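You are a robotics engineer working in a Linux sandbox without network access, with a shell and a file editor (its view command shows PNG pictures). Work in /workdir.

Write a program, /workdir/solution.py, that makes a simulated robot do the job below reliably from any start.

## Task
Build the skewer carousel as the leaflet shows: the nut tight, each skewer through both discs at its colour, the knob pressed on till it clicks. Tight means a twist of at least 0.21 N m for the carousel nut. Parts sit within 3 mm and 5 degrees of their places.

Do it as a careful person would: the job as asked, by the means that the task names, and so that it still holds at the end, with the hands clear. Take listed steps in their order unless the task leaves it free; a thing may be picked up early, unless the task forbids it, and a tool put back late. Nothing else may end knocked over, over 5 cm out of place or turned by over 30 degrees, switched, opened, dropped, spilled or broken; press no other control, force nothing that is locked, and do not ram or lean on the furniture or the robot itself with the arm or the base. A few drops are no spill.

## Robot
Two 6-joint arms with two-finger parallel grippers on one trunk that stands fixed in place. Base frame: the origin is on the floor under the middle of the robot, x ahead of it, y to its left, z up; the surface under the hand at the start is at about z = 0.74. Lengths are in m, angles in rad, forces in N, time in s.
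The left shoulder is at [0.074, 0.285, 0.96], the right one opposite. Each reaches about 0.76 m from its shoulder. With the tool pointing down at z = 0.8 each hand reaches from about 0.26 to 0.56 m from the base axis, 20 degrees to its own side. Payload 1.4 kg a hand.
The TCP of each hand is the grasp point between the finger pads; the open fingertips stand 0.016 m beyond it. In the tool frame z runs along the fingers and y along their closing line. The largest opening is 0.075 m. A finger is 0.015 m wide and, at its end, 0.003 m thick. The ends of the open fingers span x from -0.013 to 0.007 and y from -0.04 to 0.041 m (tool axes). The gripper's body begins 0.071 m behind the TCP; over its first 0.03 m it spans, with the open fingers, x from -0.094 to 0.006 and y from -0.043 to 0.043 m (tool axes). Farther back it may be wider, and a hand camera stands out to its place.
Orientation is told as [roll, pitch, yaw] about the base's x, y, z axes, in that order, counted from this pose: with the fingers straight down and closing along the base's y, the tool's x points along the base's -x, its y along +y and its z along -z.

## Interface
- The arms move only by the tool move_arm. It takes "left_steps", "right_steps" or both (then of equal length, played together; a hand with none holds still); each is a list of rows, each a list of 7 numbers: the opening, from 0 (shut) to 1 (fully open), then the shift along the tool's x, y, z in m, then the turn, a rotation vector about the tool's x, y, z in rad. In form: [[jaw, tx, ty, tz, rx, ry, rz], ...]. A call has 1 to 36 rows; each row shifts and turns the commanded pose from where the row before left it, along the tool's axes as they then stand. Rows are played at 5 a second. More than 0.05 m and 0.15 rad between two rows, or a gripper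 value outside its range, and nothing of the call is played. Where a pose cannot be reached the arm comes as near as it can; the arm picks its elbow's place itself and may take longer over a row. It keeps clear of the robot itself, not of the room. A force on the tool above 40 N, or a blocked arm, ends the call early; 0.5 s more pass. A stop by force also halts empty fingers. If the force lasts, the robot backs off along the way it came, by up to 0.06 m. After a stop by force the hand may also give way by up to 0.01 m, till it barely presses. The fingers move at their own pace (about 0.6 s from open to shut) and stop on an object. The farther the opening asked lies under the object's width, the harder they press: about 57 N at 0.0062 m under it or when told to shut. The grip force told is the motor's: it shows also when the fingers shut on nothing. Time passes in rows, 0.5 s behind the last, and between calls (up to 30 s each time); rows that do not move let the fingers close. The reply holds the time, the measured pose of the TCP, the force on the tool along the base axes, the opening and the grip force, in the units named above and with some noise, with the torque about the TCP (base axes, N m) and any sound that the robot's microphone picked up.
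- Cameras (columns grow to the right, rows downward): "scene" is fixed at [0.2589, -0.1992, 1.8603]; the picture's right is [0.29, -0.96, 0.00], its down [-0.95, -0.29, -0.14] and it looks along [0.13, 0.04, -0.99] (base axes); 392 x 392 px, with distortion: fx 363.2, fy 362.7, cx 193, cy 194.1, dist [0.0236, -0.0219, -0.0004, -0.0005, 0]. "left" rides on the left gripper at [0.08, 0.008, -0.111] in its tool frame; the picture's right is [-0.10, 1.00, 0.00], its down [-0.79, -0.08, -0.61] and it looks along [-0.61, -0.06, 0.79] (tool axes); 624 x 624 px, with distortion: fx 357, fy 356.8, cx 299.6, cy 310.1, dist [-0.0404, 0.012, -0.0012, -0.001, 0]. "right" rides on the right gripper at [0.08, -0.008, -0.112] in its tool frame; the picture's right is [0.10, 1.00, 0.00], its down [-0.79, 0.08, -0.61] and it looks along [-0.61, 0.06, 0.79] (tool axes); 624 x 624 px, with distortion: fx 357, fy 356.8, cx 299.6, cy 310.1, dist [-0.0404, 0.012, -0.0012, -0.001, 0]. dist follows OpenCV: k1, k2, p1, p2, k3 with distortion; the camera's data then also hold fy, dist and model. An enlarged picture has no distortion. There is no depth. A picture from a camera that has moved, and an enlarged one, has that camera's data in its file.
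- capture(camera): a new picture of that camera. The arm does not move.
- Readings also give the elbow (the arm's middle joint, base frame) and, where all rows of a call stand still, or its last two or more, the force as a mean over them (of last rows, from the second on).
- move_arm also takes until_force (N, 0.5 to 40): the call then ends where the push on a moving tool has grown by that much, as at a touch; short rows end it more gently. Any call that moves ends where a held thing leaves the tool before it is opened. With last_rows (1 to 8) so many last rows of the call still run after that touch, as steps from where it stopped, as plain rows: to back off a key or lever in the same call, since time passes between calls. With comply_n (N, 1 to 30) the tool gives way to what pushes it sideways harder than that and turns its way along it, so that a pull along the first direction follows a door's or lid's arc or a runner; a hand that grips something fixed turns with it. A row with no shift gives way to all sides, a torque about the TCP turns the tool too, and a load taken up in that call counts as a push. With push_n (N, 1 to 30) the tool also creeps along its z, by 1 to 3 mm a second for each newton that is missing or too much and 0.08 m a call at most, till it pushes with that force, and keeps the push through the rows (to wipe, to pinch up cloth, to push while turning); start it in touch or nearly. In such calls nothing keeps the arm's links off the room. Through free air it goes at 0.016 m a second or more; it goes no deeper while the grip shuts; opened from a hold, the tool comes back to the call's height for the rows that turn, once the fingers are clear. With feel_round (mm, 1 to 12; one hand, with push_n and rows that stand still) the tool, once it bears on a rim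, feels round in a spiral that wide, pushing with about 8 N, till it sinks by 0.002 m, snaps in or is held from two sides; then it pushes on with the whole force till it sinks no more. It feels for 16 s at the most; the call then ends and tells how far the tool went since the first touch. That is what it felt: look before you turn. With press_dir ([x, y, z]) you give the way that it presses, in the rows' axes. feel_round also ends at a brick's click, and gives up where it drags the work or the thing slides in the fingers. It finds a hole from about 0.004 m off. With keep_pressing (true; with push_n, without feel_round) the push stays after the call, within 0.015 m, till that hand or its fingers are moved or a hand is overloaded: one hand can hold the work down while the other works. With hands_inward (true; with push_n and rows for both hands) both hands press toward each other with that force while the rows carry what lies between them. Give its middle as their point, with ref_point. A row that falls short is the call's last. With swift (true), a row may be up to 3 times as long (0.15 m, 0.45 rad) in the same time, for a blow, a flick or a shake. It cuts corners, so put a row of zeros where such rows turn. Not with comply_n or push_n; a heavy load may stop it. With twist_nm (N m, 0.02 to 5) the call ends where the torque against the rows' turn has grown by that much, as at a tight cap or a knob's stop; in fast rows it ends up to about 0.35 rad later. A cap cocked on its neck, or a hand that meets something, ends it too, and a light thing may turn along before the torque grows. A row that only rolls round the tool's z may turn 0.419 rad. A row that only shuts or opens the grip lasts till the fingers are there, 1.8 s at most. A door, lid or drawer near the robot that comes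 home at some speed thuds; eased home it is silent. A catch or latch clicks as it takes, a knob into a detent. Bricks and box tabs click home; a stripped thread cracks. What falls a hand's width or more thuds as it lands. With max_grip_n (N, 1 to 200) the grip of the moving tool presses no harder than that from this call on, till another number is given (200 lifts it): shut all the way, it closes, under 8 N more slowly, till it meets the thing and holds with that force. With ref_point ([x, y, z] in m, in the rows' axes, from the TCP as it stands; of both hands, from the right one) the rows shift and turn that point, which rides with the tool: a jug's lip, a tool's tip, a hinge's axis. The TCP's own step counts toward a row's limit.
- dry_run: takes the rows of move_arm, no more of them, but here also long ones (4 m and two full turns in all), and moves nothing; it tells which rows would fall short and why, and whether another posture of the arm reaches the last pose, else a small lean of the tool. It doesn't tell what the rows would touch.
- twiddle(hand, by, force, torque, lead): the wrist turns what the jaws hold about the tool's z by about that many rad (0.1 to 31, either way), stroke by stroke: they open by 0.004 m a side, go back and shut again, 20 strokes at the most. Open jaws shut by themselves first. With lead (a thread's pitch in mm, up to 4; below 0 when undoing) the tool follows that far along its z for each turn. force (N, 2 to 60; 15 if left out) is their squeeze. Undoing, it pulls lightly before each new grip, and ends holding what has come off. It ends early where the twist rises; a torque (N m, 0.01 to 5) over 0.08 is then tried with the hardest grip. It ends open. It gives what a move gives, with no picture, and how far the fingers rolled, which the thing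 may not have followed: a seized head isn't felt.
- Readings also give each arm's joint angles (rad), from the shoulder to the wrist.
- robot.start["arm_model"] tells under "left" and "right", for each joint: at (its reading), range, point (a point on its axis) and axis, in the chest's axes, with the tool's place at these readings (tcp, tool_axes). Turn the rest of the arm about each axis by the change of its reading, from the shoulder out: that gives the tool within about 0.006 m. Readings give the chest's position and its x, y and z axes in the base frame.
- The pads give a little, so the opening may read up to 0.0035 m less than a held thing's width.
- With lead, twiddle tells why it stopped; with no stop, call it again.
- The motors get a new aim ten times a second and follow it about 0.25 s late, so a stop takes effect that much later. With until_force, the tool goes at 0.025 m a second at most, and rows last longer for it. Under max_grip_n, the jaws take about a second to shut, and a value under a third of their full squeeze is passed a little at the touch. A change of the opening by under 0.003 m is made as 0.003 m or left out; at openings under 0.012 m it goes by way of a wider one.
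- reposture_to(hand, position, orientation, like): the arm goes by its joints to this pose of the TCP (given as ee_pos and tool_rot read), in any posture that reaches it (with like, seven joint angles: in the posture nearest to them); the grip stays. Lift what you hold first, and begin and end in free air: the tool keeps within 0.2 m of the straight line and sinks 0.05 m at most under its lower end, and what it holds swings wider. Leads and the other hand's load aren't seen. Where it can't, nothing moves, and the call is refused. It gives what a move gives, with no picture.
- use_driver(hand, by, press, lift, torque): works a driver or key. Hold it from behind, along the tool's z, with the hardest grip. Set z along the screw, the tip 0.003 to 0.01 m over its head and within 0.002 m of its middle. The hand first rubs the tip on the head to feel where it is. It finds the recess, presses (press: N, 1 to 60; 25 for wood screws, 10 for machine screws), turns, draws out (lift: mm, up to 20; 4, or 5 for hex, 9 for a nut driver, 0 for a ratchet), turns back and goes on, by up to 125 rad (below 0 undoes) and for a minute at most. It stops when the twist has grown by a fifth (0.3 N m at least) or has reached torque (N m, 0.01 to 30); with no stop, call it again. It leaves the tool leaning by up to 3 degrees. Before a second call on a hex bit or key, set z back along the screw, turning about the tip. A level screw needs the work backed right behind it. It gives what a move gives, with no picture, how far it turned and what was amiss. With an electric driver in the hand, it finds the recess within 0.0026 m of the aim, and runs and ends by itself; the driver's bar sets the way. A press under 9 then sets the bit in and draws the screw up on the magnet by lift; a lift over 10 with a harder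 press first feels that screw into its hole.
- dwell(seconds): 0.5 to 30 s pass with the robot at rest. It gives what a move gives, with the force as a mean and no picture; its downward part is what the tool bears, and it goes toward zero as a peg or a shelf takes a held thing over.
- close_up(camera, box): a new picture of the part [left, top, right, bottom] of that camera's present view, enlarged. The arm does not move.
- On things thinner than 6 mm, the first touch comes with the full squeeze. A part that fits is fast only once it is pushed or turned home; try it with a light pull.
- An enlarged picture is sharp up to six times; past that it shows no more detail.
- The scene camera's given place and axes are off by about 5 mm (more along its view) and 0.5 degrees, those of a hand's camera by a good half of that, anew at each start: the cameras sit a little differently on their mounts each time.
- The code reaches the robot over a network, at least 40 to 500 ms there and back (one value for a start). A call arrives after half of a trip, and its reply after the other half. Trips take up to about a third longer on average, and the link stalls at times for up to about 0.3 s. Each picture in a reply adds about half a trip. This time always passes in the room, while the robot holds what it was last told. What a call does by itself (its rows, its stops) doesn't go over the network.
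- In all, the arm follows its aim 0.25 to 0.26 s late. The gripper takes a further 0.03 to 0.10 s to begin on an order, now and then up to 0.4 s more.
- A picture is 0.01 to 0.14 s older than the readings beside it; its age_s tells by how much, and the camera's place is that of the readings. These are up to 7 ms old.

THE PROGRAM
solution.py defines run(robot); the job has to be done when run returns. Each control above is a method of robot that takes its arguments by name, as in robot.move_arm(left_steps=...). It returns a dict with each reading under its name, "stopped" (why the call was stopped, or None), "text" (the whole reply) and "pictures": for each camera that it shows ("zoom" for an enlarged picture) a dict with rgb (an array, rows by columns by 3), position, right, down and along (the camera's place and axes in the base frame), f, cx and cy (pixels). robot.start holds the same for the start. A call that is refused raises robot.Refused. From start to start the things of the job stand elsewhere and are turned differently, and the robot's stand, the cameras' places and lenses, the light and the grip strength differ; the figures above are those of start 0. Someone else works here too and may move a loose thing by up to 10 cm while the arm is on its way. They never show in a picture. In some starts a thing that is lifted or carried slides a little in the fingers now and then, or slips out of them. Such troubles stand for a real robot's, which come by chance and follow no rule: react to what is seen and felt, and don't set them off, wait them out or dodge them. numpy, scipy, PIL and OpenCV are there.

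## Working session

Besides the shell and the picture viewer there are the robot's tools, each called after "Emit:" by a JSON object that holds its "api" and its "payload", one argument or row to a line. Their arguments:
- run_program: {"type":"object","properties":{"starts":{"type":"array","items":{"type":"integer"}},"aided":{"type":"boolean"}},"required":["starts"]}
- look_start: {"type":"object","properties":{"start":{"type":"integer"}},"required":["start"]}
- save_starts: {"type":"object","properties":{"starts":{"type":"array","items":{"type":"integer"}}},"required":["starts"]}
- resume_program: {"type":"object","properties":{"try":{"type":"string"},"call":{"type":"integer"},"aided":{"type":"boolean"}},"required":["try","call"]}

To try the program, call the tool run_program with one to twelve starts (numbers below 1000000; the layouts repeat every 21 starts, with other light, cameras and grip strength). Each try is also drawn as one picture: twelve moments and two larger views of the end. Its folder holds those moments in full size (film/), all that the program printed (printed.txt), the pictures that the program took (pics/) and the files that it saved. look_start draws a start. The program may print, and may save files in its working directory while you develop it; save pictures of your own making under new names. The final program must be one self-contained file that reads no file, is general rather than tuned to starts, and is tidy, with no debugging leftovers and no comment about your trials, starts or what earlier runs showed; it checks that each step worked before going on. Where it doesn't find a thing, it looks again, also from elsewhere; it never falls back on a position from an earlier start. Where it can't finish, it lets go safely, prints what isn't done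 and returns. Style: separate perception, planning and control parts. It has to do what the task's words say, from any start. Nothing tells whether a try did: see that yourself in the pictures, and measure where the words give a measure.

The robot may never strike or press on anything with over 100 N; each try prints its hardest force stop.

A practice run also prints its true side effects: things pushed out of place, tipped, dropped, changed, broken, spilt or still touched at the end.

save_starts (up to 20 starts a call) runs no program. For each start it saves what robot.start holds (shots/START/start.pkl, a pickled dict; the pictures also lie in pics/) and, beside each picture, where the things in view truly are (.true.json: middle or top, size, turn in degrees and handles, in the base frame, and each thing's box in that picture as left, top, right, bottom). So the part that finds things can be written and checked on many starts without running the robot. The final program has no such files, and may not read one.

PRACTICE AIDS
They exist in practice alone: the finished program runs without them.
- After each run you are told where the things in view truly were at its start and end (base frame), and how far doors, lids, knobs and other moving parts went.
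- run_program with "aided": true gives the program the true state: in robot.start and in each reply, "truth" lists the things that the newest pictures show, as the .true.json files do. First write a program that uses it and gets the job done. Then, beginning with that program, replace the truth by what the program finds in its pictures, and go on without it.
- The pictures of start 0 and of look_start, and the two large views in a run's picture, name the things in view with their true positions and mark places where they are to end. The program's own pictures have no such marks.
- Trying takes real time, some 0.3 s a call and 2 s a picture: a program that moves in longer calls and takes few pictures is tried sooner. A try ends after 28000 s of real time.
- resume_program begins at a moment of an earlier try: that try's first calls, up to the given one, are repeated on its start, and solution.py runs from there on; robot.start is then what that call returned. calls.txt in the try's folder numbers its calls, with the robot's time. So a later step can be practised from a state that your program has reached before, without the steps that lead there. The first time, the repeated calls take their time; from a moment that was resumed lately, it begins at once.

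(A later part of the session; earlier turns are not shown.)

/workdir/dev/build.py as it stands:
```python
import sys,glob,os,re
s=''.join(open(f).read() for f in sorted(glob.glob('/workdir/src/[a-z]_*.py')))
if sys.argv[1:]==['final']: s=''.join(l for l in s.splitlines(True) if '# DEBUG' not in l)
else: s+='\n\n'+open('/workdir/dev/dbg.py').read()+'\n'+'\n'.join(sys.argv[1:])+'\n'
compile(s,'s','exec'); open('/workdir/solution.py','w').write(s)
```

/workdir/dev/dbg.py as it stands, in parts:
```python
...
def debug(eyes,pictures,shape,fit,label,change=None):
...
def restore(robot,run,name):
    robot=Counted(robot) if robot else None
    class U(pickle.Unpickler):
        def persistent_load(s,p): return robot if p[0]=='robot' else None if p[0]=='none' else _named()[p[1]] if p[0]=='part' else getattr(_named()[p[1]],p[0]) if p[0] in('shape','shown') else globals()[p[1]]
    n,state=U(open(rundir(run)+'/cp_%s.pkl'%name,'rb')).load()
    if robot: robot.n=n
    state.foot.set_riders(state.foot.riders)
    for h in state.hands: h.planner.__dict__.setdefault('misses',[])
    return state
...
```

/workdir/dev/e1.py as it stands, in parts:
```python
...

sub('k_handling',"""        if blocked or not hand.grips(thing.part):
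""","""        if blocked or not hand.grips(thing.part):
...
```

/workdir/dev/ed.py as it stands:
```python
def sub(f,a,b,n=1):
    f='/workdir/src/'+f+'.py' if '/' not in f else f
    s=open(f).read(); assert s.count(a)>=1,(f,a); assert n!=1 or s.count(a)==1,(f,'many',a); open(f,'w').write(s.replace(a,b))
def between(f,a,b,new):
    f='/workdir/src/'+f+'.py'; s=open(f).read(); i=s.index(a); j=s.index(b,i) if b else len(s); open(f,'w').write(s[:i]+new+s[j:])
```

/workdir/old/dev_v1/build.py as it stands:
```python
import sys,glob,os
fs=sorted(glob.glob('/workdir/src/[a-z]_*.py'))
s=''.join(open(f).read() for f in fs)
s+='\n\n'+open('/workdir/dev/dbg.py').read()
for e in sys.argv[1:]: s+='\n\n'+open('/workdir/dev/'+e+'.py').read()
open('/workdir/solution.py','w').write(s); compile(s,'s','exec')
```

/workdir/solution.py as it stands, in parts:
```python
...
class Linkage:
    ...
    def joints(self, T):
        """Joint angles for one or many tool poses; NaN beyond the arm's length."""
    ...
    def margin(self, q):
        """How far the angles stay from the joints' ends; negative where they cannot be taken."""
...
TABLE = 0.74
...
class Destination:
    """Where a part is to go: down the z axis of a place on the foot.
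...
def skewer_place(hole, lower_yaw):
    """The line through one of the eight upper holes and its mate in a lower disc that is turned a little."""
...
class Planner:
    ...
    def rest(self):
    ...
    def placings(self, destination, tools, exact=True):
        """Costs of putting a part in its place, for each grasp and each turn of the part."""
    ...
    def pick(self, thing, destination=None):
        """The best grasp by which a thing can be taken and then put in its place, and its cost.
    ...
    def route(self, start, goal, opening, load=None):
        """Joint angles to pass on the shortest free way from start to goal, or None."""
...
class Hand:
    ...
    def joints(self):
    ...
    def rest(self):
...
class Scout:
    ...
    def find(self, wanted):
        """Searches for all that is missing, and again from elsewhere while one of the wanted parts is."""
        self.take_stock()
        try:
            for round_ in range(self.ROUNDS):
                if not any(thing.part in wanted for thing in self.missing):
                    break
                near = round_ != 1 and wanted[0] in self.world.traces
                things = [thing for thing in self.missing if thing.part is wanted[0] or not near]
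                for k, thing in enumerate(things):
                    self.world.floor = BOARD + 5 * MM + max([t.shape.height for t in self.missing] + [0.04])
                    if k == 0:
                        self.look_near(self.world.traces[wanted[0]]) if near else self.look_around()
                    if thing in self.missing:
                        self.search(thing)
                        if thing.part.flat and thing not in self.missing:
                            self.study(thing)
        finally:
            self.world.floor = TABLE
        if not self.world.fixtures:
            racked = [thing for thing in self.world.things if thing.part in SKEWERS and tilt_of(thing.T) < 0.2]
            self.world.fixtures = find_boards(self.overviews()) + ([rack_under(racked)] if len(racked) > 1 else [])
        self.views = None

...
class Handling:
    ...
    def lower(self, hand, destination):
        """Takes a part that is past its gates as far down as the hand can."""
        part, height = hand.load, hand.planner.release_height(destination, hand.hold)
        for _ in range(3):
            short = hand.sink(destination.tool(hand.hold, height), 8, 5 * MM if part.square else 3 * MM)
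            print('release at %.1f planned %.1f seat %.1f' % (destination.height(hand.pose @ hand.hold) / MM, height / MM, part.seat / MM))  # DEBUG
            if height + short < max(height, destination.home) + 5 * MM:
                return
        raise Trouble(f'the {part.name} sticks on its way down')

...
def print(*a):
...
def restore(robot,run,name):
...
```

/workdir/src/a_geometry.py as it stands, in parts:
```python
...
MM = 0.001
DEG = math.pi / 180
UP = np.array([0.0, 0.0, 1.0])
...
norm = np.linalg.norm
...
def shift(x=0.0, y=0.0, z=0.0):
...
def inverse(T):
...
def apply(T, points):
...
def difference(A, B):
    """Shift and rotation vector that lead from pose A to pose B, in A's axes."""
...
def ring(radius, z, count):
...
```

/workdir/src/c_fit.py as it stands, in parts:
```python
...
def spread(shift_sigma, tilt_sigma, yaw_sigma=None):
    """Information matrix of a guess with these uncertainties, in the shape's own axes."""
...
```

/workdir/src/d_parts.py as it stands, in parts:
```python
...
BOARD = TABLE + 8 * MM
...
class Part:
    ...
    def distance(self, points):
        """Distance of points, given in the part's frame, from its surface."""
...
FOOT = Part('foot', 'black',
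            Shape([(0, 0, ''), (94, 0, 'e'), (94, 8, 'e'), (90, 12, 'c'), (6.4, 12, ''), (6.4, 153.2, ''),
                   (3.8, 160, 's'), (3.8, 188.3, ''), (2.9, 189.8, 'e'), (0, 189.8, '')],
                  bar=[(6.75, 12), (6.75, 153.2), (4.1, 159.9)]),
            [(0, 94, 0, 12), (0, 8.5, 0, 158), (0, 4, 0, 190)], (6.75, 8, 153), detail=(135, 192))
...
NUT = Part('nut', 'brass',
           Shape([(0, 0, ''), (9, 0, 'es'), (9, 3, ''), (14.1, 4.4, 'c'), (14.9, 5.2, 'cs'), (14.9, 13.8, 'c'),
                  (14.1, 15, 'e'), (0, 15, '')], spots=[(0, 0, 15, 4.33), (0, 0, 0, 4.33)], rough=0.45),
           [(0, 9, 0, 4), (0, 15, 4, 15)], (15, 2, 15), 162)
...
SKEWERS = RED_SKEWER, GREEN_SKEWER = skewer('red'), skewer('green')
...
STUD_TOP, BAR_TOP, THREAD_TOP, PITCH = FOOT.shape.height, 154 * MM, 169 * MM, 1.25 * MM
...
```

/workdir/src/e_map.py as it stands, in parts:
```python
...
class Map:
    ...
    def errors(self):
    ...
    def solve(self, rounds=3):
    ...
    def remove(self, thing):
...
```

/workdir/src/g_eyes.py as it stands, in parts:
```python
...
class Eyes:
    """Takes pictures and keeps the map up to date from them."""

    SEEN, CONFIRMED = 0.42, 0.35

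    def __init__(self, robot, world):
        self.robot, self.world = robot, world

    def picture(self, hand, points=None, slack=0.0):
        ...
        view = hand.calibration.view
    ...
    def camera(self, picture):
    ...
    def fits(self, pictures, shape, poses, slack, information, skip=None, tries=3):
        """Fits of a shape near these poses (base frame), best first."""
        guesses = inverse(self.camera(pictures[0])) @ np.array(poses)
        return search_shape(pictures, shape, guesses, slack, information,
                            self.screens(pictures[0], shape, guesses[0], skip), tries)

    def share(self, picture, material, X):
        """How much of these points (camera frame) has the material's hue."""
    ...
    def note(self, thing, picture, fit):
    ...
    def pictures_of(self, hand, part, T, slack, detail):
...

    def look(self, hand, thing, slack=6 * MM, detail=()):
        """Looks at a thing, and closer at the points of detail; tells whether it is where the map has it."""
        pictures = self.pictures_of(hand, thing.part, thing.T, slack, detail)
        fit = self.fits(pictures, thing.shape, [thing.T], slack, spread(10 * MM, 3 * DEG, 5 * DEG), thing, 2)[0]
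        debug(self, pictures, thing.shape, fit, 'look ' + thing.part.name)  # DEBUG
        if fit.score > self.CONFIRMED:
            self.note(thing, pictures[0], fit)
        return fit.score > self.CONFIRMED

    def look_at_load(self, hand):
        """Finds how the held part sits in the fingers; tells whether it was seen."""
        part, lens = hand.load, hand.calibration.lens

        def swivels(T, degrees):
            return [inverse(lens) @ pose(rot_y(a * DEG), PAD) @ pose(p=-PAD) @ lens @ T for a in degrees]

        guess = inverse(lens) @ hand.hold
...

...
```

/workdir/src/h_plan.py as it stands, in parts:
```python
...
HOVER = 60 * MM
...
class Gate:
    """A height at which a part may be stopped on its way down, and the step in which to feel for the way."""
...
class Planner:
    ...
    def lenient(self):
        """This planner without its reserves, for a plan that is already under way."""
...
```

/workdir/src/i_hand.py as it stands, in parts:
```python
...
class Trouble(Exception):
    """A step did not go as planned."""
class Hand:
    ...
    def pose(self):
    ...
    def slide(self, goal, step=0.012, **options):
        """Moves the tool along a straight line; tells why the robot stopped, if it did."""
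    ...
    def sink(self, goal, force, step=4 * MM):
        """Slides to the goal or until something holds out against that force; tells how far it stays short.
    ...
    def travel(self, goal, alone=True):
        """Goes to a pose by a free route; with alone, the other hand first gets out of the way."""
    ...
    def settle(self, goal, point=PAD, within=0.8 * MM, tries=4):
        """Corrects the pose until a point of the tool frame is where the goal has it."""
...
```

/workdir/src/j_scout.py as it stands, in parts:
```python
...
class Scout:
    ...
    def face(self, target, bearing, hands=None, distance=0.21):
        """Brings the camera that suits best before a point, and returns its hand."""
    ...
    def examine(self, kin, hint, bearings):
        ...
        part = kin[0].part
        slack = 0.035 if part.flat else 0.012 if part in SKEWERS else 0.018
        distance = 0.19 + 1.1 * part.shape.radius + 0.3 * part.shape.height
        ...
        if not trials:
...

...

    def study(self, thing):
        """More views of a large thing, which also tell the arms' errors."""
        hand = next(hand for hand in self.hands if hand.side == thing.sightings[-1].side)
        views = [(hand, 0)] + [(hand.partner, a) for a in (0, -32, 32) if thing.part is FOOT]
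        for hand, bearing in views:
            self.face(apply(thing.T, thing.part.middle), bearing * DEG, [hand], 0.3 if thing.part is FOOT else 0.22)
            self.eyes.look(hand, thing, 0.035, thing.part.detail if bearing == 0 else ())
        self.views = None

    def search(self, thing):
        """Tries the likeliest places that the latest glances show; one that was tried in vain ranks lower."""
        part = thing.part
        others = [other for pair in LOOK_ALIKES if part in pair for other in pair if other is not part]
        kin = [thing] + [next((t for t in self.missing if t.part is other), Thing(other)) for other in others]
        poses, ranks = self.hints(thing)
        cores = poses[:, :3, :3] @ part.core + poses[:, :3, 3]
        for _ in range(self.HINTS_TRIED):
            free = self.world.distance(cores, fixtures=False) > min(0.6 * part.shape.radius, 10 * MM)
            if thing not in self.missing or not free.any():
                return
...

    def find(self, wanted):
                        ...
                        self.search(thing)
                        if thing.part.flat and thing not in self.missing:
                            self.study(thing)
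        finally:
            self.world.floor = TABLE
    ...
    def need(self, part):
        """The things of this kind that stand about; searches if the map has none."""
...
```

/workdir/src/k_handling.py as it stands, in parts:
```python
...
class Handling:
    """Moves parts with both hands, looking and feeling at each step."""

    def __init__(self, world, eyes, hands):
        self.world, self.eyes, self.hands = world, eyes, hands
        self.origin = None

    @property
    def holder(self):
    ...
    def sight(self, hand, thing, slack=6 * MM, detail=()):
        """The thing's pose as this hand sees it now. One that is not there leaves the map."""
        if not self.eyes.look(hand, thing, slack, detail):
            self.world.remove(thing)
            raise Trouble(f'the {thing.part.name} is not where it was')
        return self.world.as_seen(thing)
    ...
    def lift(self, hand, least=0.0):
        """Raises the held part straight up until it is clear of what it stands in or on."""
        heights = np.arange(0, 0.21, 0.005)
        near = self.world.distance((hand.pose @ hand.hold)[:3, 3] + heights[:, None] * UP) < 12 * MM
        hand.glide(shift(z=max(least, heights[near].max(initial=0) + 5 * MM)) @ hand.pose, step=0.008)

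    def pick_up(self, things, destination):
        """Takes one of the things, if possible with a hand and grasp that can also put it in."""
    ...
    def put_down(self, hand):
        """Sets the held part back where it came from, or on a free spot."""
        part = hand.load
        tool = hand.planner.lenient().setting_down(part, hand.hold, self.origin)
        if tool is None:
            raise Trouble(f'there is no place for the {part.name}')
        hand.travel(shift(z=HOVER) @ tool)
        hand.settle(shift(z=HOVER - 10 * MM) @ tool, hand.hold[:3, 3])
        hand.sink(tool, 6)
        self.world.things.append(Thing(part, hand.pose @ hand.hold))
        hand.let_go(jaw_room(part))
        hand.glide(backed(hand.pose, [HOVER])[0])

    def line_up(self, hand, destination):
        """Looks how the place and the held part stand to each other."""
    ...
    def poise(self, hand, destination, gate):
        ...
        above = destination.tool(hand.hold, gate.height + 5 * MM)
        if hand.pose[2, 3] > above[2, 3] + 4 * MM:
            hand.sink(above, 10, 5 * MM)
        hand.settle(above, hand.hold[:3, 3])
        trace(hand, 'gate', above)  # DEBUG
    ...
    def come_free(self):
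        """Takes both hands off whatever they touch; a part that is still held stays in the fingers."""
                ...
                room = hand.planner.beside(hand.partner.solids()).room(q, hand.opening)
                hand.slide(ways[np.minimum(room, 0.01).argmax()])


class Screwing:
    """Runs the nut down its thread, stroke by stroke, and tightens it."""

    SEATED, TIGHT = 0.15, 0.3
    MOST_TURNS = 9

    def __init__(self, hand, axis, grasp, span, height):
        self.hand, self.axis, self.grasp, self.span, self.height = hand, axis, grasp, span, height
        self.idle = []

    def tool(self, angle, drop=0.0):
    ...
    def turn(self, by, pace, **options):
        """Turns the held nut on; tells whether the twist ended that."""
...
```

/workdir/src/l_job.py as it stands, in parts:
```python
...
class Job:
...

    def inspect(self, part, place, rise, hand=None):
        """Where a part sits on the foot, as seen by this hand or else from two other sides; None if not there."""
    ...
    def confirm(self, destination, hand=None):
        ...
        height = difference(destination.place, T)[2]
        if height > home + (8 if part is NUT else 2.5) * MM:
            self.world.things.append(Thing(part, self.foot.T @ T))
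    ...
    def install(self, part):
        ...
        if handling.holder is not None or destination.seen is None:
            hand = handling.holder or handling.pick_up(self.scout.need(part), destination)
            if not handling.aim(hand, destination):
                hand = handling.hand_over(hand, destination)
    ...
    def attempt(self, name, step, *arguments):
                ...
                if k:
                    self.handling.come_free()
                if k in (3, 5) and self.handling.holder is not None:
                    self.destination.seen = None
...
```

```bash
cd /workdir && sed -n '/^DONE 15 /,$p' runs/042_start27/log.txt | grep -v "travel off\|believe\|pairs" | cut -c1-160 | head -75
```

```text
DONE 15 put green skewer 1 in call 776 t=1267 real 1012
pick green skewer right direct  cost 0.5 lean 35 at [ 516.6 -244.2  746.1] tilt 1
  [171 c779 r] look green skewer 0.70 tilt 1.0 err [ 0.3  8.4 -2.3] yaw -1.6 true tilt 1
  [172 c781 r] look green skewer 0.69 tilt 1.2 err [ 0.3  9.  -1.9] yaw -1.5 true tilt 1
    c783 r sink off [-0.4  0.7  0.8] rot 0.2 F [-0.4  0.2  1.1] Mz -0.02 gap 28.6
    c786 r shut off [ 1.4  0.  -0.4] rot 0.3 F [-1.3 -0.8  0.4] Mz -0.03 gap 13.7
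   tip 0.50 at -0.5
  [173 c789 r] load green skewer 0.75 tilt 2.3 err [-0.   7.4 -1.1] yaw -2.8 true tilt 1 change [-3.3  0.1  0.8] [-0.   1.8 -0. ]
  [174 c792 r] look foot 0.64 tilt 0.3 err [-4.5  6.4 -0.9] yaw -1.1 true tilt 0
   tip 0.64 at 0.5
  [175 c794 r] load green skewer 0.58 tilt 1.3 err [-5.3  7.8  0.4] yaw -32.9 true tilt 1 change [ 0.2  0.6 -0. ] [ 0.3 -0.   0. ]
    c795 r sink off [ 1.3 -0.4 -1.4] rot 0.4 F [2.8 3.8 2.2] Mz 0.02 gap 13.4
    c799 r gate off [0.5 0.8 1.8] rot 0.3 F [0.1 1.  0.9] Mz -0.03 gap 13.4
  [176 c801 r] look foot 0.61 tilt 0.4 err [-4.5  7.  -1.6] yaw -1.1 true tilt 0
   tip 0.44 at 0.0
  [177 c803 r] load green skewer 0.59 tilt 1.2 err [-5.4  7.4 -0.8] yaw -33.2 true tilt 2 change [-0.1  0.  -0.1] [-0.1  0.1 -0. ]
    c807 r gate off [0.3 0.2 1.3] rot 0.2 F [-1.4 -1.  -1.4] Mz -0.01 gap 13.4
    c808 r sink off [ 0.1 -0.3 19. ] rot 0.1 F [-0.3 -1.7 -2.1] Mz 0.03 gap 13.4 STOP
    c809 r sink off [0.4 0.7 0.1] rot 0.2 F [-4.4 -5.  -2.8] Mz -0.01 gap 13.7
    c810 r sink off [-1.5  0.9  1.9] rot 0.2 F [ 0.9 -0.2  0.4] Mz -0.01 gap 13.7
    c811 r sink off [-0.8  0.5 -1.6] rot 0.2 F [-0.3 -0.6  0.9] Mz 0.00 gap 13.7
    c815 r gate off [ 0.6 -0.2  0.5] rot 0.2 F [-4.5 -3.5 -2. ] Mz -0.03 gap 13.7
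    c816 r sink off [-0.5  0.6  2.7] rot 0.1 F [1.  1.2 1.3] Mz 0.02 gap 13.7
    c817 r sink off [ 0.2  0.4 -0.5] rot 0.1 F [-0.7 -1.3 -0.1] Mz 0.04 gap 13.7
    c818 r sink off [0.2 0.  1.9] rot 0.2 F [0.3 0.6 1.8] Mz 0.00 gap 13.7
    c819 r sink off [0.8 0.  0.2] rot 0.2 F [-1.7 -1.2  3.7] Mz -0.02 gap 13.7
release at 32.6 planned 32.4 seat 32.4
  [178 c823 r] look foot 0.63 tilt 0.3 err [-5.1  6.4  0.1] yaw -1.1 true tilt 0
  [179 c824 r] rider green skewer 0.03 tilt 1.0 err [-6.2  7.8  7.6] yaw -33.1 true tilt 0 change [-0.  -0.   7.2] [-0.1 -0.   0. ]
  [180 c829 l] look foot 0.75 tilt 0.3 err [-5.7  5.1 -0.2] yaw -1.2 true tilt 0
  [181 c830 l] rider green skewer 0.59 tilt 0.3 err [-7.3  7.3  2.6] yaw -33.2 true tilt 0 change [0.1 0.1 2.5] [-0.7 -0.6 -0. ]
Trouble at "put green skewer 2 in": the green skewer sits too high
   at call 830 confirm < install < attempt
pick green skewer right direct  cost 0.5 lean 35 at [ 589.  -240.2  745.3] tilt 1
  [182 c836 r] look green skewer 0.66 tilt 1.4 err [-0.5  7.8 -2.4] yaw -1.3 true tilt 1
  [183 c838 r] look green skewer 0.77 tilt 1.1 err [ 0.3  9.2 -2.5] yaw -1.0 true tilt 1
    c840 r sink off [ 0.8  0.1 -1. ] rot 0.1 F [-0.2  0.   1.3] Mz -0.02 gap 28.6
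    c843 r shut off [-1.3 -0.9 -2.5] rot 0.2 F [ 3.2 -0.2  0.4] Mz -0.01 gap 13.7
   tip 0.48 at 0.0
  [184 c846 r] load green skewer 0.62 tilt 1.7 err [ 0.   8.6 -1.8] yaw -1.3 true tilt 1 change [-2.4 -0.3  0.8] [-0.2  1.4  0. ]
  [185 c849 r] look foot 0.59 tilt 0.3 err [-4.7  5.8  0. ] yaw -1.0 true tilt 0
   tip 0.56 at 0.0
  [186 c851 r] load green skewer 0.62 tilt 1.1 err [-4.6  7.6  0.2] yaw 43.7 true tilt 1 change [-0.3 -0.1  0.2] [ 0.2  0.1 -0. ]
    c852 r sink off [ 0.5  1.7 16.6] rot 0.4 F [-4.5 -4.1 -1.7] Mz -0.02 gap 13.7 STOP
    c853 r sink off [ 1.1  2.1 16.4] rot 1.0 F [-0.9 -1.1  0.9] Mz 0.01 gap 13.7 STOP
    c857 r gate off [5.  8.8 9.1] rot 2.8 F [-2.  -2.1 18.4] Mz 0.02 gap 13.7
  [187 c859 r] look foot 0.08 tilt 2.2 err [ -2.5   6.9 -10. ] yaw 0.8 true tilt 0
Trouble at "put green skewer 2 in": the foot is not where it was
   at call 859 sight < line_up < pass_gate < put_in < install < attempt
Trouble at "put green skewer 2 in": no free route
   at call 863 travel < rest < travel < face < look_near < find < need < fetch_foot < install < attempt
    c870 r sink off [-1.3 -0.1 34.8] rot 0.4 F [-4.2 -0.4 -0.3] Mz -0.02 gap 13.7 STOP
    c871 r sink off [-1.  -0.1 34.4] rot 0.5 F [ 0.5 -1.   0.3] Mz 0.00 gap 13.7 STOP
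  [188 c884 l] first foot 0.72 tilt 0.0 err [-5.8  4.9 -0.7] yaw 1.5 true tilt 0
  [189 c886 l] found foot 0.72 tilt 0.0 err [-5.8  4.8 -0.7] yaw -1.2 true tilt 0
  [190 c886 l] found foot 0.75 tilt 0.4 err [-3.3  4.5  1.3] yaw -1.0 true tilt 0
  [191 c889 l] look foot 0.73 tilt 0.3 err [-4.8  5.2  0.6] yaw -1.1 true tilt 0
  [192 c894 r] look foot 0.66 tilt 0.3 err [-4.4  4.5 -0.4] yaw -1.1 true tilt 0
  [193 c896 r] look foot 0.76 tilt 0.2 err [-5.   6.6  0.8] yaw -1.0 true tilt 0
  [194 c898 r] look foot 0.71 tilt 0.3 err [-3.8  5.3 -0.2] yaw -0.9 true tilt 0
pick green skewer right direct  cost 0.6 lean 35 at [ 552.3 -242.2  745.6] tilt 1
  [195 c900 r] look green skewer 0.68 tilt 1.6 err [-0.7  7.6 -2.7] yaw -1.4 true tilt 1
  [196 c902 r] look green skewer 0.76 tilt 1.6 err [-0.1  8.4 -2.2] yaw -1.2 true tilt 1
    c904 r sink off [-2.6  0.5 -0.5] rot 0.1 F [-1.4 -0.2  0.7] Mz 0.00 gap 28.6
    c906 r shut off [ 0.6 -1.  -0.9] rot 0.5 F [-2.3  0.4 -0.1] Mz -0.03 gap 13.7
   tip 0.47 at 0.0
  [197 c909 r] load green skewer 0.69 tilt 2.5 err [ 0.1  7.  -1.2] yaw -1.5 true tilt 2 change [-2.9 -0.3  1.2] [-0.2  1.4  0. ]
  [198 c912 r] look foot 0.52 tilt 0.2 err [-5.3  6.  -0.9] yaw -1.0 true tilt 0
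   tip 0.67 at 0.0
  [199 c914 r] load green skewer 0.72 tilt 0.8 err [-4.6  7.7 -0.6] yaw -31.2 true tilt 1 change [-0.1  0.3 -0.3] [-0.1  0.4 -0. ]
    c915 r sink off [ 2.2 -1.2 17.4] rot 0.3 F [0.3 1.3 0.1] Mz 0.00 gap 13.7 STOP
    c916 r sink off [ 1.7 -0.9 16.9] rot 0.7 F [-2.9 -4.6 -2.7] Mz -0.03 gap 13.7 STOP
    c920 r gate off [9.4 9.2 9.1] rot 3.6 F [ 1.4 -0.5 17.8] Mz -0.01 gap 13.7
  [200 c922 r] look foot 0.06 tilt 2.4 err [-8.  12.5  1.7] yaw -0.2 true tilt 0
Trouble at "put green skewer 2 in": the foot is not where it was
```

```bash
cd /workdir/dev && cat > e2.py <<'EOF'
from ed import *
sub('g_eyes','''        """Fits of a shape near these poses (base frame), best first."""
        guesses = inverse(self.camera(pictures[0])) @ np.array(poses)
''','''        """Fits of a shape near these poses (base frame), best first. With much slack, also nearer, farther and tilted."""
        guesses = inverse(self.camera(pictures[0])) @ np.array(poses)
        if slack > 30 * MM:
            guesses = np.array([pose(p=farther * T[:3, 3]) @ T @ pose(turn(tilt)) for T in guesses
                                for farther in (0, -0.05, 0.05, -0.1, 0.1) for tilt in (0 * UP, *ring(5 * DEG, 0, 4))])
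            tries += 6
''')
between('g_eyes','    def look(self, hand','    def look_at_load','''    def look(self, hand, thing, slack=6 * MM, detail=()):
        """Looks at a thing, and closer at the points of detail; tells whether it is where the map has it.
        The farther off it seems, the clearer it has to be."""
        part = thing.part
        pictures = self.pictures_of(hand, part, thing.T, slack, detail)
        fit = self.fits(pictures, thing.shape, [thing.T], slack, spread(10 * MM, 3 * DEG, 5 * DEG), thing, 2)[0]
        miss = norm(apply(self.camera(pictures[0]) @ fit.T, part.middle) - apply(thing.T, part.middle))
        debug(self, pictures, thing.shape, fit, 'look ' + part.name, difference(thing.T, self.camera(pictures[0]) @ fit.T))  # DEBUG
        there = fit.score > np.interp(miss, [6 * MM, 15 * MM], [self.CONFIRMED, self.CLEAR])
        if part in SKEWERS:
            there &= part is max(SKEWERS, key=lambda kind: self.share(pictures[0], kind.material, apply(fit.T, part.flesh)))
        if there:
            self.note(thing, pictures[0], fit)
        return there

''')
sub('g_eyes',"SEEN, CONFIRMED = 0.42, 0.35","CLEAR, SEEN, CONFIRMED = 0.55, 0.42, 0.35")
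between('j_scout','    def study(self','    def search(self','''    def study(self, thing):
        """More views of a large thing, which also tell the arms' errors. They count only if the hand that found it
        sees it at the same place in the end; tells whether it did."""
        finder = next(hand for hand in self.hands if hand.side == thing.sightings[-1].side)
        self.views, stayed = None, False
        try:
            for hand, bearing in [(finder.partner, a) for a in (0, -32, 32) if thing.part is FOOT] + [(finder, 0)]:
                self.face(apply(thing.T, thing.part.middle), bearing * DEG, [hand], 0.3 if thing.part is FOOT else 0.22)
                detail = thing.part.detail if bearing == 0 else ()
                seen = self.eyes.look(hand, thing, 0.012 if hand is finder else 0.045, detail)
            stayed = seen
        finally:
            if not stayed:
                thing.sightings = []
                self.world.remove(thing)
                self.world.solve()
        return stayed

''')
sub('j_scout','''                        if thing.part.flat and thing not in self.missing:
                            self.study(thing)
''','''                        if thing.part.flat and thing not in self.missing and not self.study(thing):
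                            self.missing.append(thing)
                        if self.foot in self.missing:
                            break
''')
sub('j_scout',"self.missing.append(thing)\n                        if self.foot","self.missing.insert(0, thing)\n                        if self.foot")
sub('j_scout',"slack = 0.035 if part.flat","slack = 0.045 if part.flat")
sub('l_job',"if height > home + (8 if part is NUT else 2.5) * MM:","if height > home + (4 if part.square else 8) * MM:")
sub('l_job','''            hand = handling.holder or handling.pick_up(self.scout.need(part), destination)
''','''            hand = handling.holder or handling.pick_up(self.choices(destination), destination)
''')
sub('l_job','''    def inspect(self''','''    def choices(self, destination):
        """The things to choose from for a place; only the one that is stuck there, if one is."""
        things, place = self.scout.need(destination.part), self.foot.T @ destination.place
        return [thing for thing in things if norm((thing.T - place)[:2, 3]) < 0.015] or things

    def inspect(self''')
sub('k_handling','''        if hand.pose[2, 3] > above[2, 3] + 4 * MM:
            hand.sink(above, 10, 5 * MM)
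''','''        if hand.pose[2, 3] > above[2, 3] + 4 * MM and hand.sink(above, 10, 5 * MM) > 6 * MM:
            raise Trouble(f'something is in the way of the {hand.load.name}')
''')
sub('k_handling','''        hand.travel(shift(z=HOVER) @ tool)
        hand.settle(shift(z=HOVER - 10 * MM) @ tool, hand.hold[:3, 3])
        hand.sink(tool, 6)
''','''        hand.travel(shift(z=HOVER) @ tool)
        for offset in 2 * MM * Gate.OFFSETS[1:]:
            hand.settle(shift(*offset, HOVER - 10 * MM) @ tool, hand.hold[:3, 3])
            if hand.sink(shift(*offset) @ tool, 6) < 15 * MM:
                break
        else:
            raise Trouble(f'the {part.name} does not come down')
''')
sub('k_handling','''        part = hand.load
        tool = hand.planner.lenient().setting_down''','''        part = hand.load
        self.eyes.look_at_load(hand)
        tool = hand.planner.lenient().setting_down''')
sub('k_handling','''        """Raises the held part straight up until it is clear of what it stands in or on."""
        heights = np.arange(0, 0.21, 0.005)
        near = self.world.distance((hand.pose @ hand.hold)[:3, 3] + heights[:, None] * UP) < 12 * MM
''','''        """Raises the held part straight up until it is clear of what it stands in or on, and of a foot that is lost."""
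        heights = np.arange(0, 0.21, 0.005)
        points = (hand.pose @ hand.hold)[:3, 3] + heights[:, None] * UP
        near = self.world.distance(points) < 12 * MM
        if not any(thing.part is FOOT for thing in self.world.things):
            near |= points[:, 2] < BOARD + STUD_TOP + 12 * MM
''')
EOF
python3 e2.py && cd .. && python3 dev/build.py MAX_FAILS=8 && grep -B12 -A6 "sticks" runs/042_start26/log.txt | cut -c1-150; cat dev/t_pick.py | head -20
```

```text
    c284 l sink off [ 0.9 -0.8 69.9] rot 0.2 F [-1.2  1.7 -3.4] Mz 0.09 gap 26.8 STOP
    c285 l sink off [ 0.7 -0.9 68.8] rot 0.5 F [-2.7  1.3 -3.3] Mz 0.07 gap 26.8 STOP
release at 136.8 planned 68.0 seat 68.0
    c286 l sink off [ 0.8 -0.9 68.1] rot 0.6 F [-3.2  1.9 -3.8] Mz 0.05 gap 26.8 STOP
    c287 l sink off [ 1.3 -0.7 65.8] rot 0.6 F [-2.3  0.4 -5.4] Mz 0.05 gap 26.8 STOP
    c288 l sink off [ 1.4 -1.  60.1] rot 0.6 F [ 0.4 -0.9 -3.9] Mz -0.02 gap 26.8 STOP
    c289 l sink off [ 1.1 -0.8 57.6] rot 0.8 F [-0.6  0.5 -0.4] Mz 0.07 gap 26.8 STOP
    c290 l sink off [ 1.2 -0.9 56.5] rot 0.7 F [-1.5  1.2 -3.2] Mz 0.06 gap 26.8 STOP
release at 124.5 planned 68.0 seat 68.0
    c291 l sink off [ 1.2 -1.2 54.8] rot 0.4 F [-4.5  2.7 -3.4] Mz 0.13 gap 26.8 STOP
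    c292 l sink off [ 1.4 -1.1 54.5] rot 0.5 F [-2.6  1.8 -3.7] Mz 0.08 gap 26.8 STOP
release at 122.5 planned 68.0 seat 68.0
Trouble at "put the long spacer on": the long spacer sticks on its way down
   at call 292 lower < put_in < install < attempt
    c297 l travel off [-0.7 -0.6 -1.2] rot 0.3 F [-0.2  1.5 -1.8] Mz -0.03 gap 26.8
  [93 c299 l] look foot 0.74 tilt 0.1 err [13.8  4.  -0.6] yaw -2.1 true tilt 0
  [94 c300 l] load long spacer 0.88 tilt 0.3 err [13.5  3.1 -0.4] yaw -0.2 true tilt 0 change [ 0.1 -0.  -0. ] [-0.1 -0.1  0.1]
    c301 l sink off [-2.1  1.5  0.7] rot 0.5 F [-1.   0.1  0.1] Mz -0.01 gap 26.8
    c303 l gate off [ 0.5  0.3 -0.4] rot 0.2 F [-3.3  2.3 -1.3] Mz 0.00 gap 26.8
import sys; sys.path.insert(0,'/workdir/dev')
exec(open('/workdir/solution.py').read().replace("__name__=='__main__'","False"))
job=restore(None,sys.argv[1],int(sys.argv[2])); part=eval(sys.argv[3])
w=job.world
for b,T in w.fixtures: print(apply(T,b.corners)[[1,3,5,7]].ravel()*1000)
th=[t for t in w.things if t.part is part][0]; print(th.T[:3,3]*1000,th.T[:3,2]*100, 'low',(apply(th.T,part.points)[:,2].min()-TABLE)*1000)
for hand in job.hands:
    pl=hand.planner; tools,cost=grasps(part); runs=backed(th.T@tools,(0,0.012,0.025,HOVER)); st=pl.strain(runs); ok=np.isfinite(st); print(hand.side,ok.sum())
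    if not ok.any(): continue
    room=np.array([pl.room(q,jaw_room(part)) for q in np.swapaxes(pl.linkage.joints(runs[ok]),0,1)]).T
    for k in np.argsort(-room.min(1))[:6]:
        g=tools[ok][k]; print(' lean %.0f yaw %.0f shallow %.1f'%(math.atan2(-g[2,0],-g[2,2])/DEG,heading((th.T@g)[:3,1])/DEG,cost[ok][k]),room[k]*1000)
```

```bash
cd /workdir/dev && cat > e3.py <<'EOF'
from ed import *
sub('j_scout',"near = round_ != 1 and wanted[0] in self.world.traces","near = round_ != 1 and len(wanted) == 1 and wanted[0] in self.world.traces")
sub('j_scout','''        self.views, stayed = None, False
        try:
            for hand, bearing in [(finder.partner, a) for a in (0, -32, 32) if thing.part is FOOT] + [(finder, 0)]:
''','''        bearings = (0, -32, 32) if thing.part is FOOT and finder.partner.load is None else ()
        self.views, stayed = None, False
        try:
            for hand, bearing in [(finder.partner, a) for a in bearings] + [(finder, 0)]:
''')
sub('k_handling','''        for _ in range(3):
            short = hand.sink(destination.tool(hand.hold, height), 8, 5 * MM if part.square else 3 * MM)
''','''        force, step = (11, 5 * MM) if part.square else (8, 3 * MM)
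        for _ in range(4):
            short = hand.sink(destination.tool(hand.hold, height), force, step)
''')
EOF
python3 e3.py && cd .. && python3 dev/build.py MAX_FAILS=8 && cat > dev/t_route.py <<'EOF'
import sys; sys.path.insert(0,'/workdir/dev')
exec(open('/workdir/solution.py').read().replace("__name__=='__main__'","False"))
job=restore(None,'042_start27',15); w=job.world; foot=job.foot
th=[t for t in w.things if t.part is GREEN_SKEWER][0]
for hand in job.hands:
  for hole in range(8):
    d=Destination(GREEN_SKEWER,foot,skewer_place(hole,0)); w.floor=TABLE
    if foot not in w.things: w.things.append(foot)
    g,c=hand.planner.pick(th,d)
    if g is None: continue
    hold=inverse(g); cs=hand.planner.placings(d,g[None])[0]; hold=hold@inverse(GREEN_SKEWER.turns[cs.argmin()])
    T=foot.T@d.place@shift(z=STUD_TOP+8*MM+17*MM)@inverse(hold); q=hand.linkage.joints(T)
    w.things.remove(foot); w.floor=BOARD+5*MM+foot.shape.height
    pl=hand.planner; way=pl.route(q,hand.linkage.joints(pl.rest()),0.015,apply(hold,GREEN_SKEWER.points))
    print(hand.side,hole,'margin %.2f'%hand.linkage.margin(q),T[:3,3]*1000,None if way is None else hand.linkage.tool(way)[:,:3,3].ravel()*1000)
EOF
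python3 dev/t_route.py
```

```text
left 0 margin 0.48 [ 405.1  101.2 1071.2] [ 405.1  101.2 1071.2  318.5  151.1 1171.2  104.9  500.4 1030.6]
left 1 margin 0.98 [ 383.7  136.4 1072. ] None
left 2 margin 0.72 [ 342.2  147.3 1072. ] None
left 3 margin 0.61 [ 307.8  136.7 1072.1] [ 307.8  136.7 1072.1  224.3  191.7 1172.1  104.9  500.4 1030.6]
left 4 margin 0.78 [ 292.7   96.6 1072.1] [ 292.7   96.6 1072.1  217.4  162.4 1172.1  104.9  500.4 1030.6]
left 5 margin 0.87 [ 310.4   57.6 1072.2] None
left 6 margin 0.79 [ 346.3   37.5 1072.2] None
left 7 margin 0.22 [ 385.8   48.7 1072.1] None
right 0 margin -1.00 [ 407.1   88.3 1074.9] None
right 1 margin -1.00 [ 388.3  127.8 1074.9] None
right 2 margin -1.00 [ 349.3  142.4 1074.9] None
right 3 margin -1.00 [ 309.6  126.  1075.4] None
right 4 margin 0.26 [ 294.5   85.9 1075.4] None
right 5 margin 0.32 [ 312.2   46.8 1075.5] None
right 6 margin 0.28 [ 351.6   32.4 1075.5] None
right 7 margin -0.01 [ 390.6   50.1 1075.4] None
```

```bash
cd /workdir/dev && cat > e4.py <<'EOF'
from ed import *
sub('k_handling','''        """Raises the held part straight up until it is clear of what it stands in or on, and of a foot that is lost."""
        heights = np.arange(0, 0.21, 0.005)
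        points = (hand.pose @ hand.hold)[:3, 3] + heights[:, None] * UP
        near = self.world.distance(points) < 12 * MM
        if not any(thing.part is FOOT for thing in self.world.things):
            near |= points[:, 2] < BOARD + STUD_TOP + 12 * MM
''','''        """Raises the held part straight up until it is clear of what it stands in or on."""
        heights = np.arange(0, 0.21, 0.005)
        near = self.world.distance((hand.pose @ hand.hold)[:3, 3] + heights[:, None] * UP) < 12 * MM
''')
sub('k_handling','''        """The thing's pose as this hand sees it now. One that is not there leaves the map."""
        if not self.eyes.look(hand, thing, slack, detail):
            self.world.remove(thing)
''','''        """The thing's pose as this hand sees it now."""
        if not self.eyes.look(hand, thing, slack, detail):
            self.lost = thing
''')
sub('k_handling','''    """Moves parts with both hands, looking and feeling at each step."""
''','''    """Moves parts with both hands, looking and feeling at each step.

    origin: where the held part came from. lost: a thing that was not seen where the map has it.
    """
''')
sub('k_handling',"        self.origin = None\n","        self.origin = self.lost = None\n")
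sub('k_handling','''                hand.slide(ways[np.minimum(room, 0.01).argmax()])
''','''                hand.slide(ways[np.minimum(room, 0.01).argmax()])

    def recover(self):
        """Comes free after a trouble. A lost thing leaves the map only once the load is carried clear of it."""
        try:
            self.come_free()
            if self.lost is not None and self.holder is not None:
                self.holder.rest()
        finally:
            if self.lost in self.world.things:
                self.world.remove(self.lost)
            self.lost = None
''')
sub('l_job',"                    self.handling.come_free()\n","                    self.handling.recover()\n")
s=open('dbg.py').read()
s=s.replace("    for h in state.hands: h.planner","    state.handling.__dict__.setdefault('lost',None)\n    for h in state.hands: h.planner")
open('dbg.py','w').write(s)
EOF
python3 e4.py && cd .. && python3 dev/build.py MAX_FAILS=8
```

```text
(no output)
```

Emit:
{"api": "run_program", "payload": {
  "starts": [23,28,29,31,34],
  "aided": true
}}

```text
start 23: the program ran to its end; ended at 845 s after 409 calls; force stops 0; side effects: carousel pan is still touched; picture: runs/043_start23/film.png
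truly, at the start (base frame, m): carousel foot middle [0.505, 0.136, 0.835], turned 6.0 degrees; drip pan middle [0.399, -0.089, 0.758], turned -90.0 degrees; short spacer middle [0.379, 0.47, 0.756], turned 173.0 degrees; silver skewer disc middle [0.525, 0.34, 0.758], turned -91.0 degrees; long spacer middle [0.6, 0.441, 0.778], turned -131.0 degrees; black skewer disc middle [0.359, 0.342, 0.758], turned -91.0 degrees; brass collar middle [0.348, 0.536, 0.752], turned 47.0 degrees; red skewer middle [0.337, -0.237, 0.809], turned -90.0 degrees; green skewer middle [0.409, -0.236, 0.809], turned -90.0 degrees; red skewer middle [0.373, -0.236, 0.809], turned -90.0 degrees; green skewer middle [0.517, -0.236, 0.809], turned -90.0 degrees; red skewer middle [0.445, -0.236, 0.809], turned -90.0 degrees; green skewer middle [0.553, -0.236, 0.809], turned -90.0 degrees; red skewer middle [0.481, -0.236, 0.809], turned -90.0 degrees; green skewer middle [0.589, -0.235, 0.809], turned -90.0 degrees; carousel nut middle [0.591, -0.054, 0.755], turned 143.0 degrees
truly, at the end (base frame, m): carousel foot middle [0.281, 0.169, 0.85], turned -27.0 degrees; drip pan middle [0.291, 0.159, 0.917], turned -119.0 degrees; short spacer middle [0.379, 0.47, 0.756], turned 173.0 degrees; silver skewer disc middle [0.525, 0.34, 0.758], turned -91.0 degrees; long spacer middle [0.6, 0.441, 0.778], turned -131.0 degrees; black skewer disc middle [0.359, 0.342, 0.758], turned -91.0 degrees; brass collar middle [0.348, 0.536, 0.752], turned 47.0 degrees; red skewer middle [0.337, -0.237, 0.809], turned -90.0 degrees; green skewer middle [0.409, -0.236, 0.809], turned -90.0 degrees; red skewer middle [0.373, -0.236, 0.809], turned -90.0 degrees; green skewer middle [0.517, -0.236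, 0.809], turned -90.0 degrees; red skewer middle [0.445, -0.236, 0.809], turned -90.0 degrees; green skewer middle [0.553, -0.236, 0.809], turned -90.0 degrees; red skewer middle [0.481, -0.236, 0.809], turned -90.0 degrees; green skewer middle [0.589, -0.235, 0.809], turned -90.0 degrees; carousel nut middle [0.591, -0.054, 0.755], turned 143.0 degrees
steps done 1 fails 8 calls 409 real 579 cpu 70 MB 518

start 28: the program ran to its end; ended at 1481 s after 919 calls; force stops 0; side effects: none; picture: runs/043_start28/film.png
truly, at the start (base frame, m): carousel foot middle [0.529, 0.033, 0.835], turned 177.0 degrees; drip pan middle [0.379, -0.23, 0.758], turned 176.0 degrees; short spacer middle [0.387, 0.381, 0.756], turned 154.0 degrees; silver skewer disc middle [0.538, 0.248, 0.758], turned -90.0 degrees; long spacer middle [0.608, 0.383, 0.778], turned -157.0 degrees; black skewer disc middle [0.372, 0.248, 0.758], turned -90.0 degrees; brass collar middle [0.346, 0.447, 0.751], turned -115.0 degrees; red skewer middle [0.348, -0.343, 0.809], turned -95.0 degrees; green skewer middle [0.419, -0.35, 0.809], turned -95.0 degrees; red skewer middle [0.384, -0.347, 0.809], turned -95.0 degrees; green skewer middle [0.527, -0.36, 0.809], turned -95.0 degrees; red skewer middle [0.455, -0.353, 0.809], turned -95.0 degrees; green skewer middle [0.563, -0.364, 0.809], turned -95.0 degrees; red skewer middle [0.491, -0.357, 0.809], turned -95.0 degrees; green skewer middle [0.599, -0.367, 0.809], turned -95.0 degrees; carousel nut middle [0.555, -0.151, 0.755], turned -13.0 degrees
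truly, at the end (base frame, m): carousel foot middle [0.402, 0.001, 0.835], turned 177.0 degrees; drip pan middle [0.402, 0.001, 0.762], turned 177.0 degrees; short spacer middle [0.402, 0.001, 0.78], turned 87.0 degrees; silver skewer disc middle [0.402, 0.001, 0.798], turned -93.0 degrees; long spacer middle [0.403, 0.001, 0.838], turned 177.0 degrees; black skewer disc middle [0.402, 0.001, 0.878], turned -94.0 degrees; brass collar middle [0.403, 0.001, 0.895], turned 86.0 degrees; red skewer middle [0.408, 0.056, 0.833], turned -23.0 degrees; green skewer middle [0.446, 0.037, 0.833], turned -54.0 degrees; red skewer middle [0.459, -0.004, 0.833], turned -53.0 degrees; green skewer middle [0.365, 0.042, 0.833], turned -38.0 degrees; red skewer middle [0.4, -0.055, 0.833], turned -38.0 degrees; green skewer middle [0.36, -0.037, 0.833], turned -56.0 degrees; red skewer middle [0.347, 0.004, 0.833], turned -39.0 degrees; green skewer middle [0.439, -0.043, 0.833], turned -53.0 degrees; carousel nut middle [0.402, 0.001, 0.909], turned -29.0 degrees
steps done 20 fails 1 calls 919 real 1143 cpu 120 MB 520

start 29: the program ran to its end; ended at 1929 s after 935 calls; force stops 0; side effects: none; picture: runs/043_start29/film.png
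truly, at the start (base frame, m): carousel foot middle [0.43, -0.055, 0.835], turned -86.0 degrees; drip pan middle [0.362, -0.292, 0.758], turned -169.0 degrees; short spacer middle [0.315, 0.297, 0.756], turned 145.0 degrees; silver skewer disc middle [0.476, 0.183, 0.758], turned -86.0 degrees; long spacer middle [0.544, 0.313, 0.778], turned 51.0 degrees; black skewer disc middle [0.31, 0.173, 0.758], turned -86.0 degrees; brass collar middle [0.406, 0.35, 0.755], turned 56.0 degrees; red skewer middle [0.29, -0.429, 0.809], turned -90.0 degrees; green skewer middle [0.362, -0.429, 0.809], turned -90.0 degrees; red skewer middle [0.326, -0.429, 0.809], turned -90.0 degrees; green skewer middle [0.47, -0.429, 0.809], turned -90.0 degrees; red skewer middle [0.398, -0.429, 0.809], turned -90.0 degrees; green skewer middle [0.506, -0.429, 0.809], turned -90.0 degrees; red skewer middle [0.434, -0.429, 0.809], turned -90.0 degrees; green skewer middle [0.542, -0.429, 0.809], turned -90.0 degrees; carousel nut middle [0.523, -0.216, 0.755], turned 32.0 degrees
truly, at the end (base frame, m): carousel foot middle [0.396, -0.027, 0.835], turned -88.0 degrees; drip pan middle [0.395, -0.028, 0.762], turned -177.0 degrees; short spacer middle [0.395, -0.028, 0.78], turned -177.0 degrees; silver skewer disc middle [0.396, -0.028, 0.798], turned -88.0 degrees; long spacer middle [0.395, -0.027, 0.838], turned 2.0 degrees; black skewer disc middle [0.395, -0.028, 0.878], turned -88.0 degrees; brass collar middle [0.395, -0.028, 0.895], turned 2.0 degrees; red skewer middle [0.452, -0.025, 0.833], turned -25.0 degrees; green skewer middle [0.357, -0.07, 0.833], turned -26.0 degrees; red skewer middle [0.339, -0.031, 0.833], turned -26.0 degrees; green skewer middle [0.437,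 -0.066, 0.833], turned -41.0 degrees; red skewer middle [0.397, -0.083, 0.833], turned -41.0 degrees; green skewer middle [0.354, 0.009, 0.833], turned -26.0 degrees; red skewer middle [0.394, 0.028, 0.833], turned 3.0 degrees; green skewer middle [0.433, 0.013, 0.833], turned -41.0 degrees; carousel nut middle [0.396, -0.027, 0.909], turned 44.0 degrees
steps done 20 fails 1 calls 935 real 1426 cpu 111 MB 539

start 31: the program ran to its end; ended at 1384 s after 863 calls; force stops 0; side effects: none; picture: runs/043_start31/film.png
truly, at the start (base frame, m): carousel foot middle [0.424, -0.067, 0.835], turned 91.0 degrees; drip pan middle [0.409, -0.322, 0.758], turned -171.0 degrees; short spacer middle [0.392, 0.29, 0.756], turned 37.0 degrees; silver skewer disc middle [0.547, 0.135, 0.758], turned -91.0 degrees; long spacer middle [0.609, 0.268, 0.778], turned -148.0 degrees; black skewer disc middle [0.365, 0.147, 0.758], turned -153.0 degrees; brass collar middle [0.492, 0.332, 0.752], turned -143.0 degrees; red skewer middle [0.352, -0.439, 0.809], turned -90.0 degrees; green skewer middle [0.424, -0.44, 0.809], turned -90.0 degrees; red skewer middle [0.388, -0.44, 0.809], turned -90.0 degrees; green skewer middle [0.532, -0.441, 0.809], turned -90.0 degrees; red skewer middle [0.46, -0.44, 0.809], turned -90.0 degrees; green skewer middle [0.568, -0.441, 0.809], turned -90.0 degrees; red skewer middle [0.496, -0.44, 0.809], turned -90.0 degrees; green skewer middle [0.604, -0.441, 0.809], turned -90.0 degrees; carousel nut middle [0.63, -0.229, 0.755], turned 3.0 degrees
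truly, at the end (base frame, m): carousel foot middle [0.371, -0.057, 0.835], turned 92.0 degrees; drip pan middle [0.371, -0.057, 0.762], turned -88.0 degrees; short spacer middle [0.371, -0.057, 0.78], turned 2.0 degrees; silver skewer disc middle [0.371, -0.057, 0.798], turned -87.0 degrees; black skewer disc middle [0.371, -0.057, 0.878], turned -178.0 degrees; brass collar middle [0.371, -0.057, 0.895], turned 91.0 degrees; red skewer middle [0.314, -0.06, 0.833], turned -14.0 degrees; green skewer middle [0.412, -0.095, 0.833], turned -47.0 degrees; red skewer middle [0.427, -0.055, 0.833], turned -29.0 degrees; green skewer middle [0.408, -0.016, 0.833], turned -32.0 degrees; red skewer middle [0.373, -0.113, 0.833], turned -32.0 degrees; green skewer middle [0.329, -0.02, 0.833], turned -29.0 degrees; red skewer middle [0.369, -0.002, 0.833], turned -2.0 degrees; green skewer middle [0.333, -0.098, 0.833], turned -44.0 degrees; carousel nut middle [0.371, -0.057, 0.909], turned 32.0 degrees; lifting knob middle [0.371, -0.057, 0.933], turned 75.0 degrees
steps done 20 fails 1 calls 863 real 1129 cpu 114 MB 516

start 34: the program ran to its end; ended at 673 s after 354 calls; force stops 0; side effects: none; picture: runs/043_start34/film.png
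truly, at the start (base frame, m): carousel foot middle [0.494, -0.009, 0.835], turned -91.0 degrees; drip pan middle [0.369, -0.25, 0.758], turned -110.0 degrees; short spacer middle [0.465, 0.395, 0.753], turned 114.0 degrees; silver skewer disc middle [0.54, 0.207, 0.758], turned -86.0 degrees; long spacer middle [0.59, 0.375, 0.778], turned -21.0 degrees; black skewer disc middle [0.375, 0.195, 0.758], turned -86.0 degrees; brass collar middle [0.306, 0.299, 0.755], turned -37.0 degrees; red skewer middle [0.334, -0.385, 0.809], turned -88.0 degrees; green skewer middle [0.406, -0.382, 0.809], turned -88.0 degrees; red skewer middle [0.37, -0.383, 0.809], turned -88.0 degrees; green skewer middle [0.514, -0.379, 0.809], turned -88.0 degrees; red skewer middle [0.442, -0.381, 0.809], turned -88.0 degrees; green skewer middle [0.55, -0.378, 0.809], turned -88.0 degrees; red skewer middle [0.478, -0.38, 0.809], turned -88.0 degrees; green skewer middle [0.586, -0.376, 0.809], turned -88.0 degrees; carousel nut middle [0.638, -0.179, 0.747], turned -7.0 degrees
truly, at the end (base frame, m): carousel foot middle [0.387, 0.005, 0.835], turned -90.0 degrees; drip pan middle [0.387, 0.005, 0.762], turned -91.0 degrees; short spacer middle [0.387, 0.005, 0.78], turned 0.0 degrees; silver skewer disc middle [0.387, 0.005, 0.798], turned -91.0 degrees; long spacer middle [0.387, 0.005, 0.838], turned -90.0 degrees; black skewer disc middle [0.387, 0.005, 0.878], turned -89.0 degrees; brass collar middle [0.306, 0.299, 0.755], turned -37.0 degrees; red skewer middle [0.334, -0.385, 0.809], turned -88.0 degrees; green skewer middle [0.406, -0.382, 0.809], turned -88.0 degrees; red skewer middle [0.37, -0.383, 0.809], turned -88.0 degrees; green skewer middle [0.514, -0.379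, 0.809], turned -88.0 degrees; red skewer middle [0.442, -0.381, 0.809], turned -88.0 degrees; green skewer middle [0.55, -0.378, 0.809], turned -88.0 degrees; red skewer middle [0.478, -0.38, 0.809], turned -88.0 degrees; green skewer middle [0.586, -0.376, 0.809], turned -88.0 degrees; carousel nut middle [0.638, -0.179, 0.747], turned -7.0 degrees
steps done 6 fails 8 calls 354 real 460 cpu 76 MB 514
```

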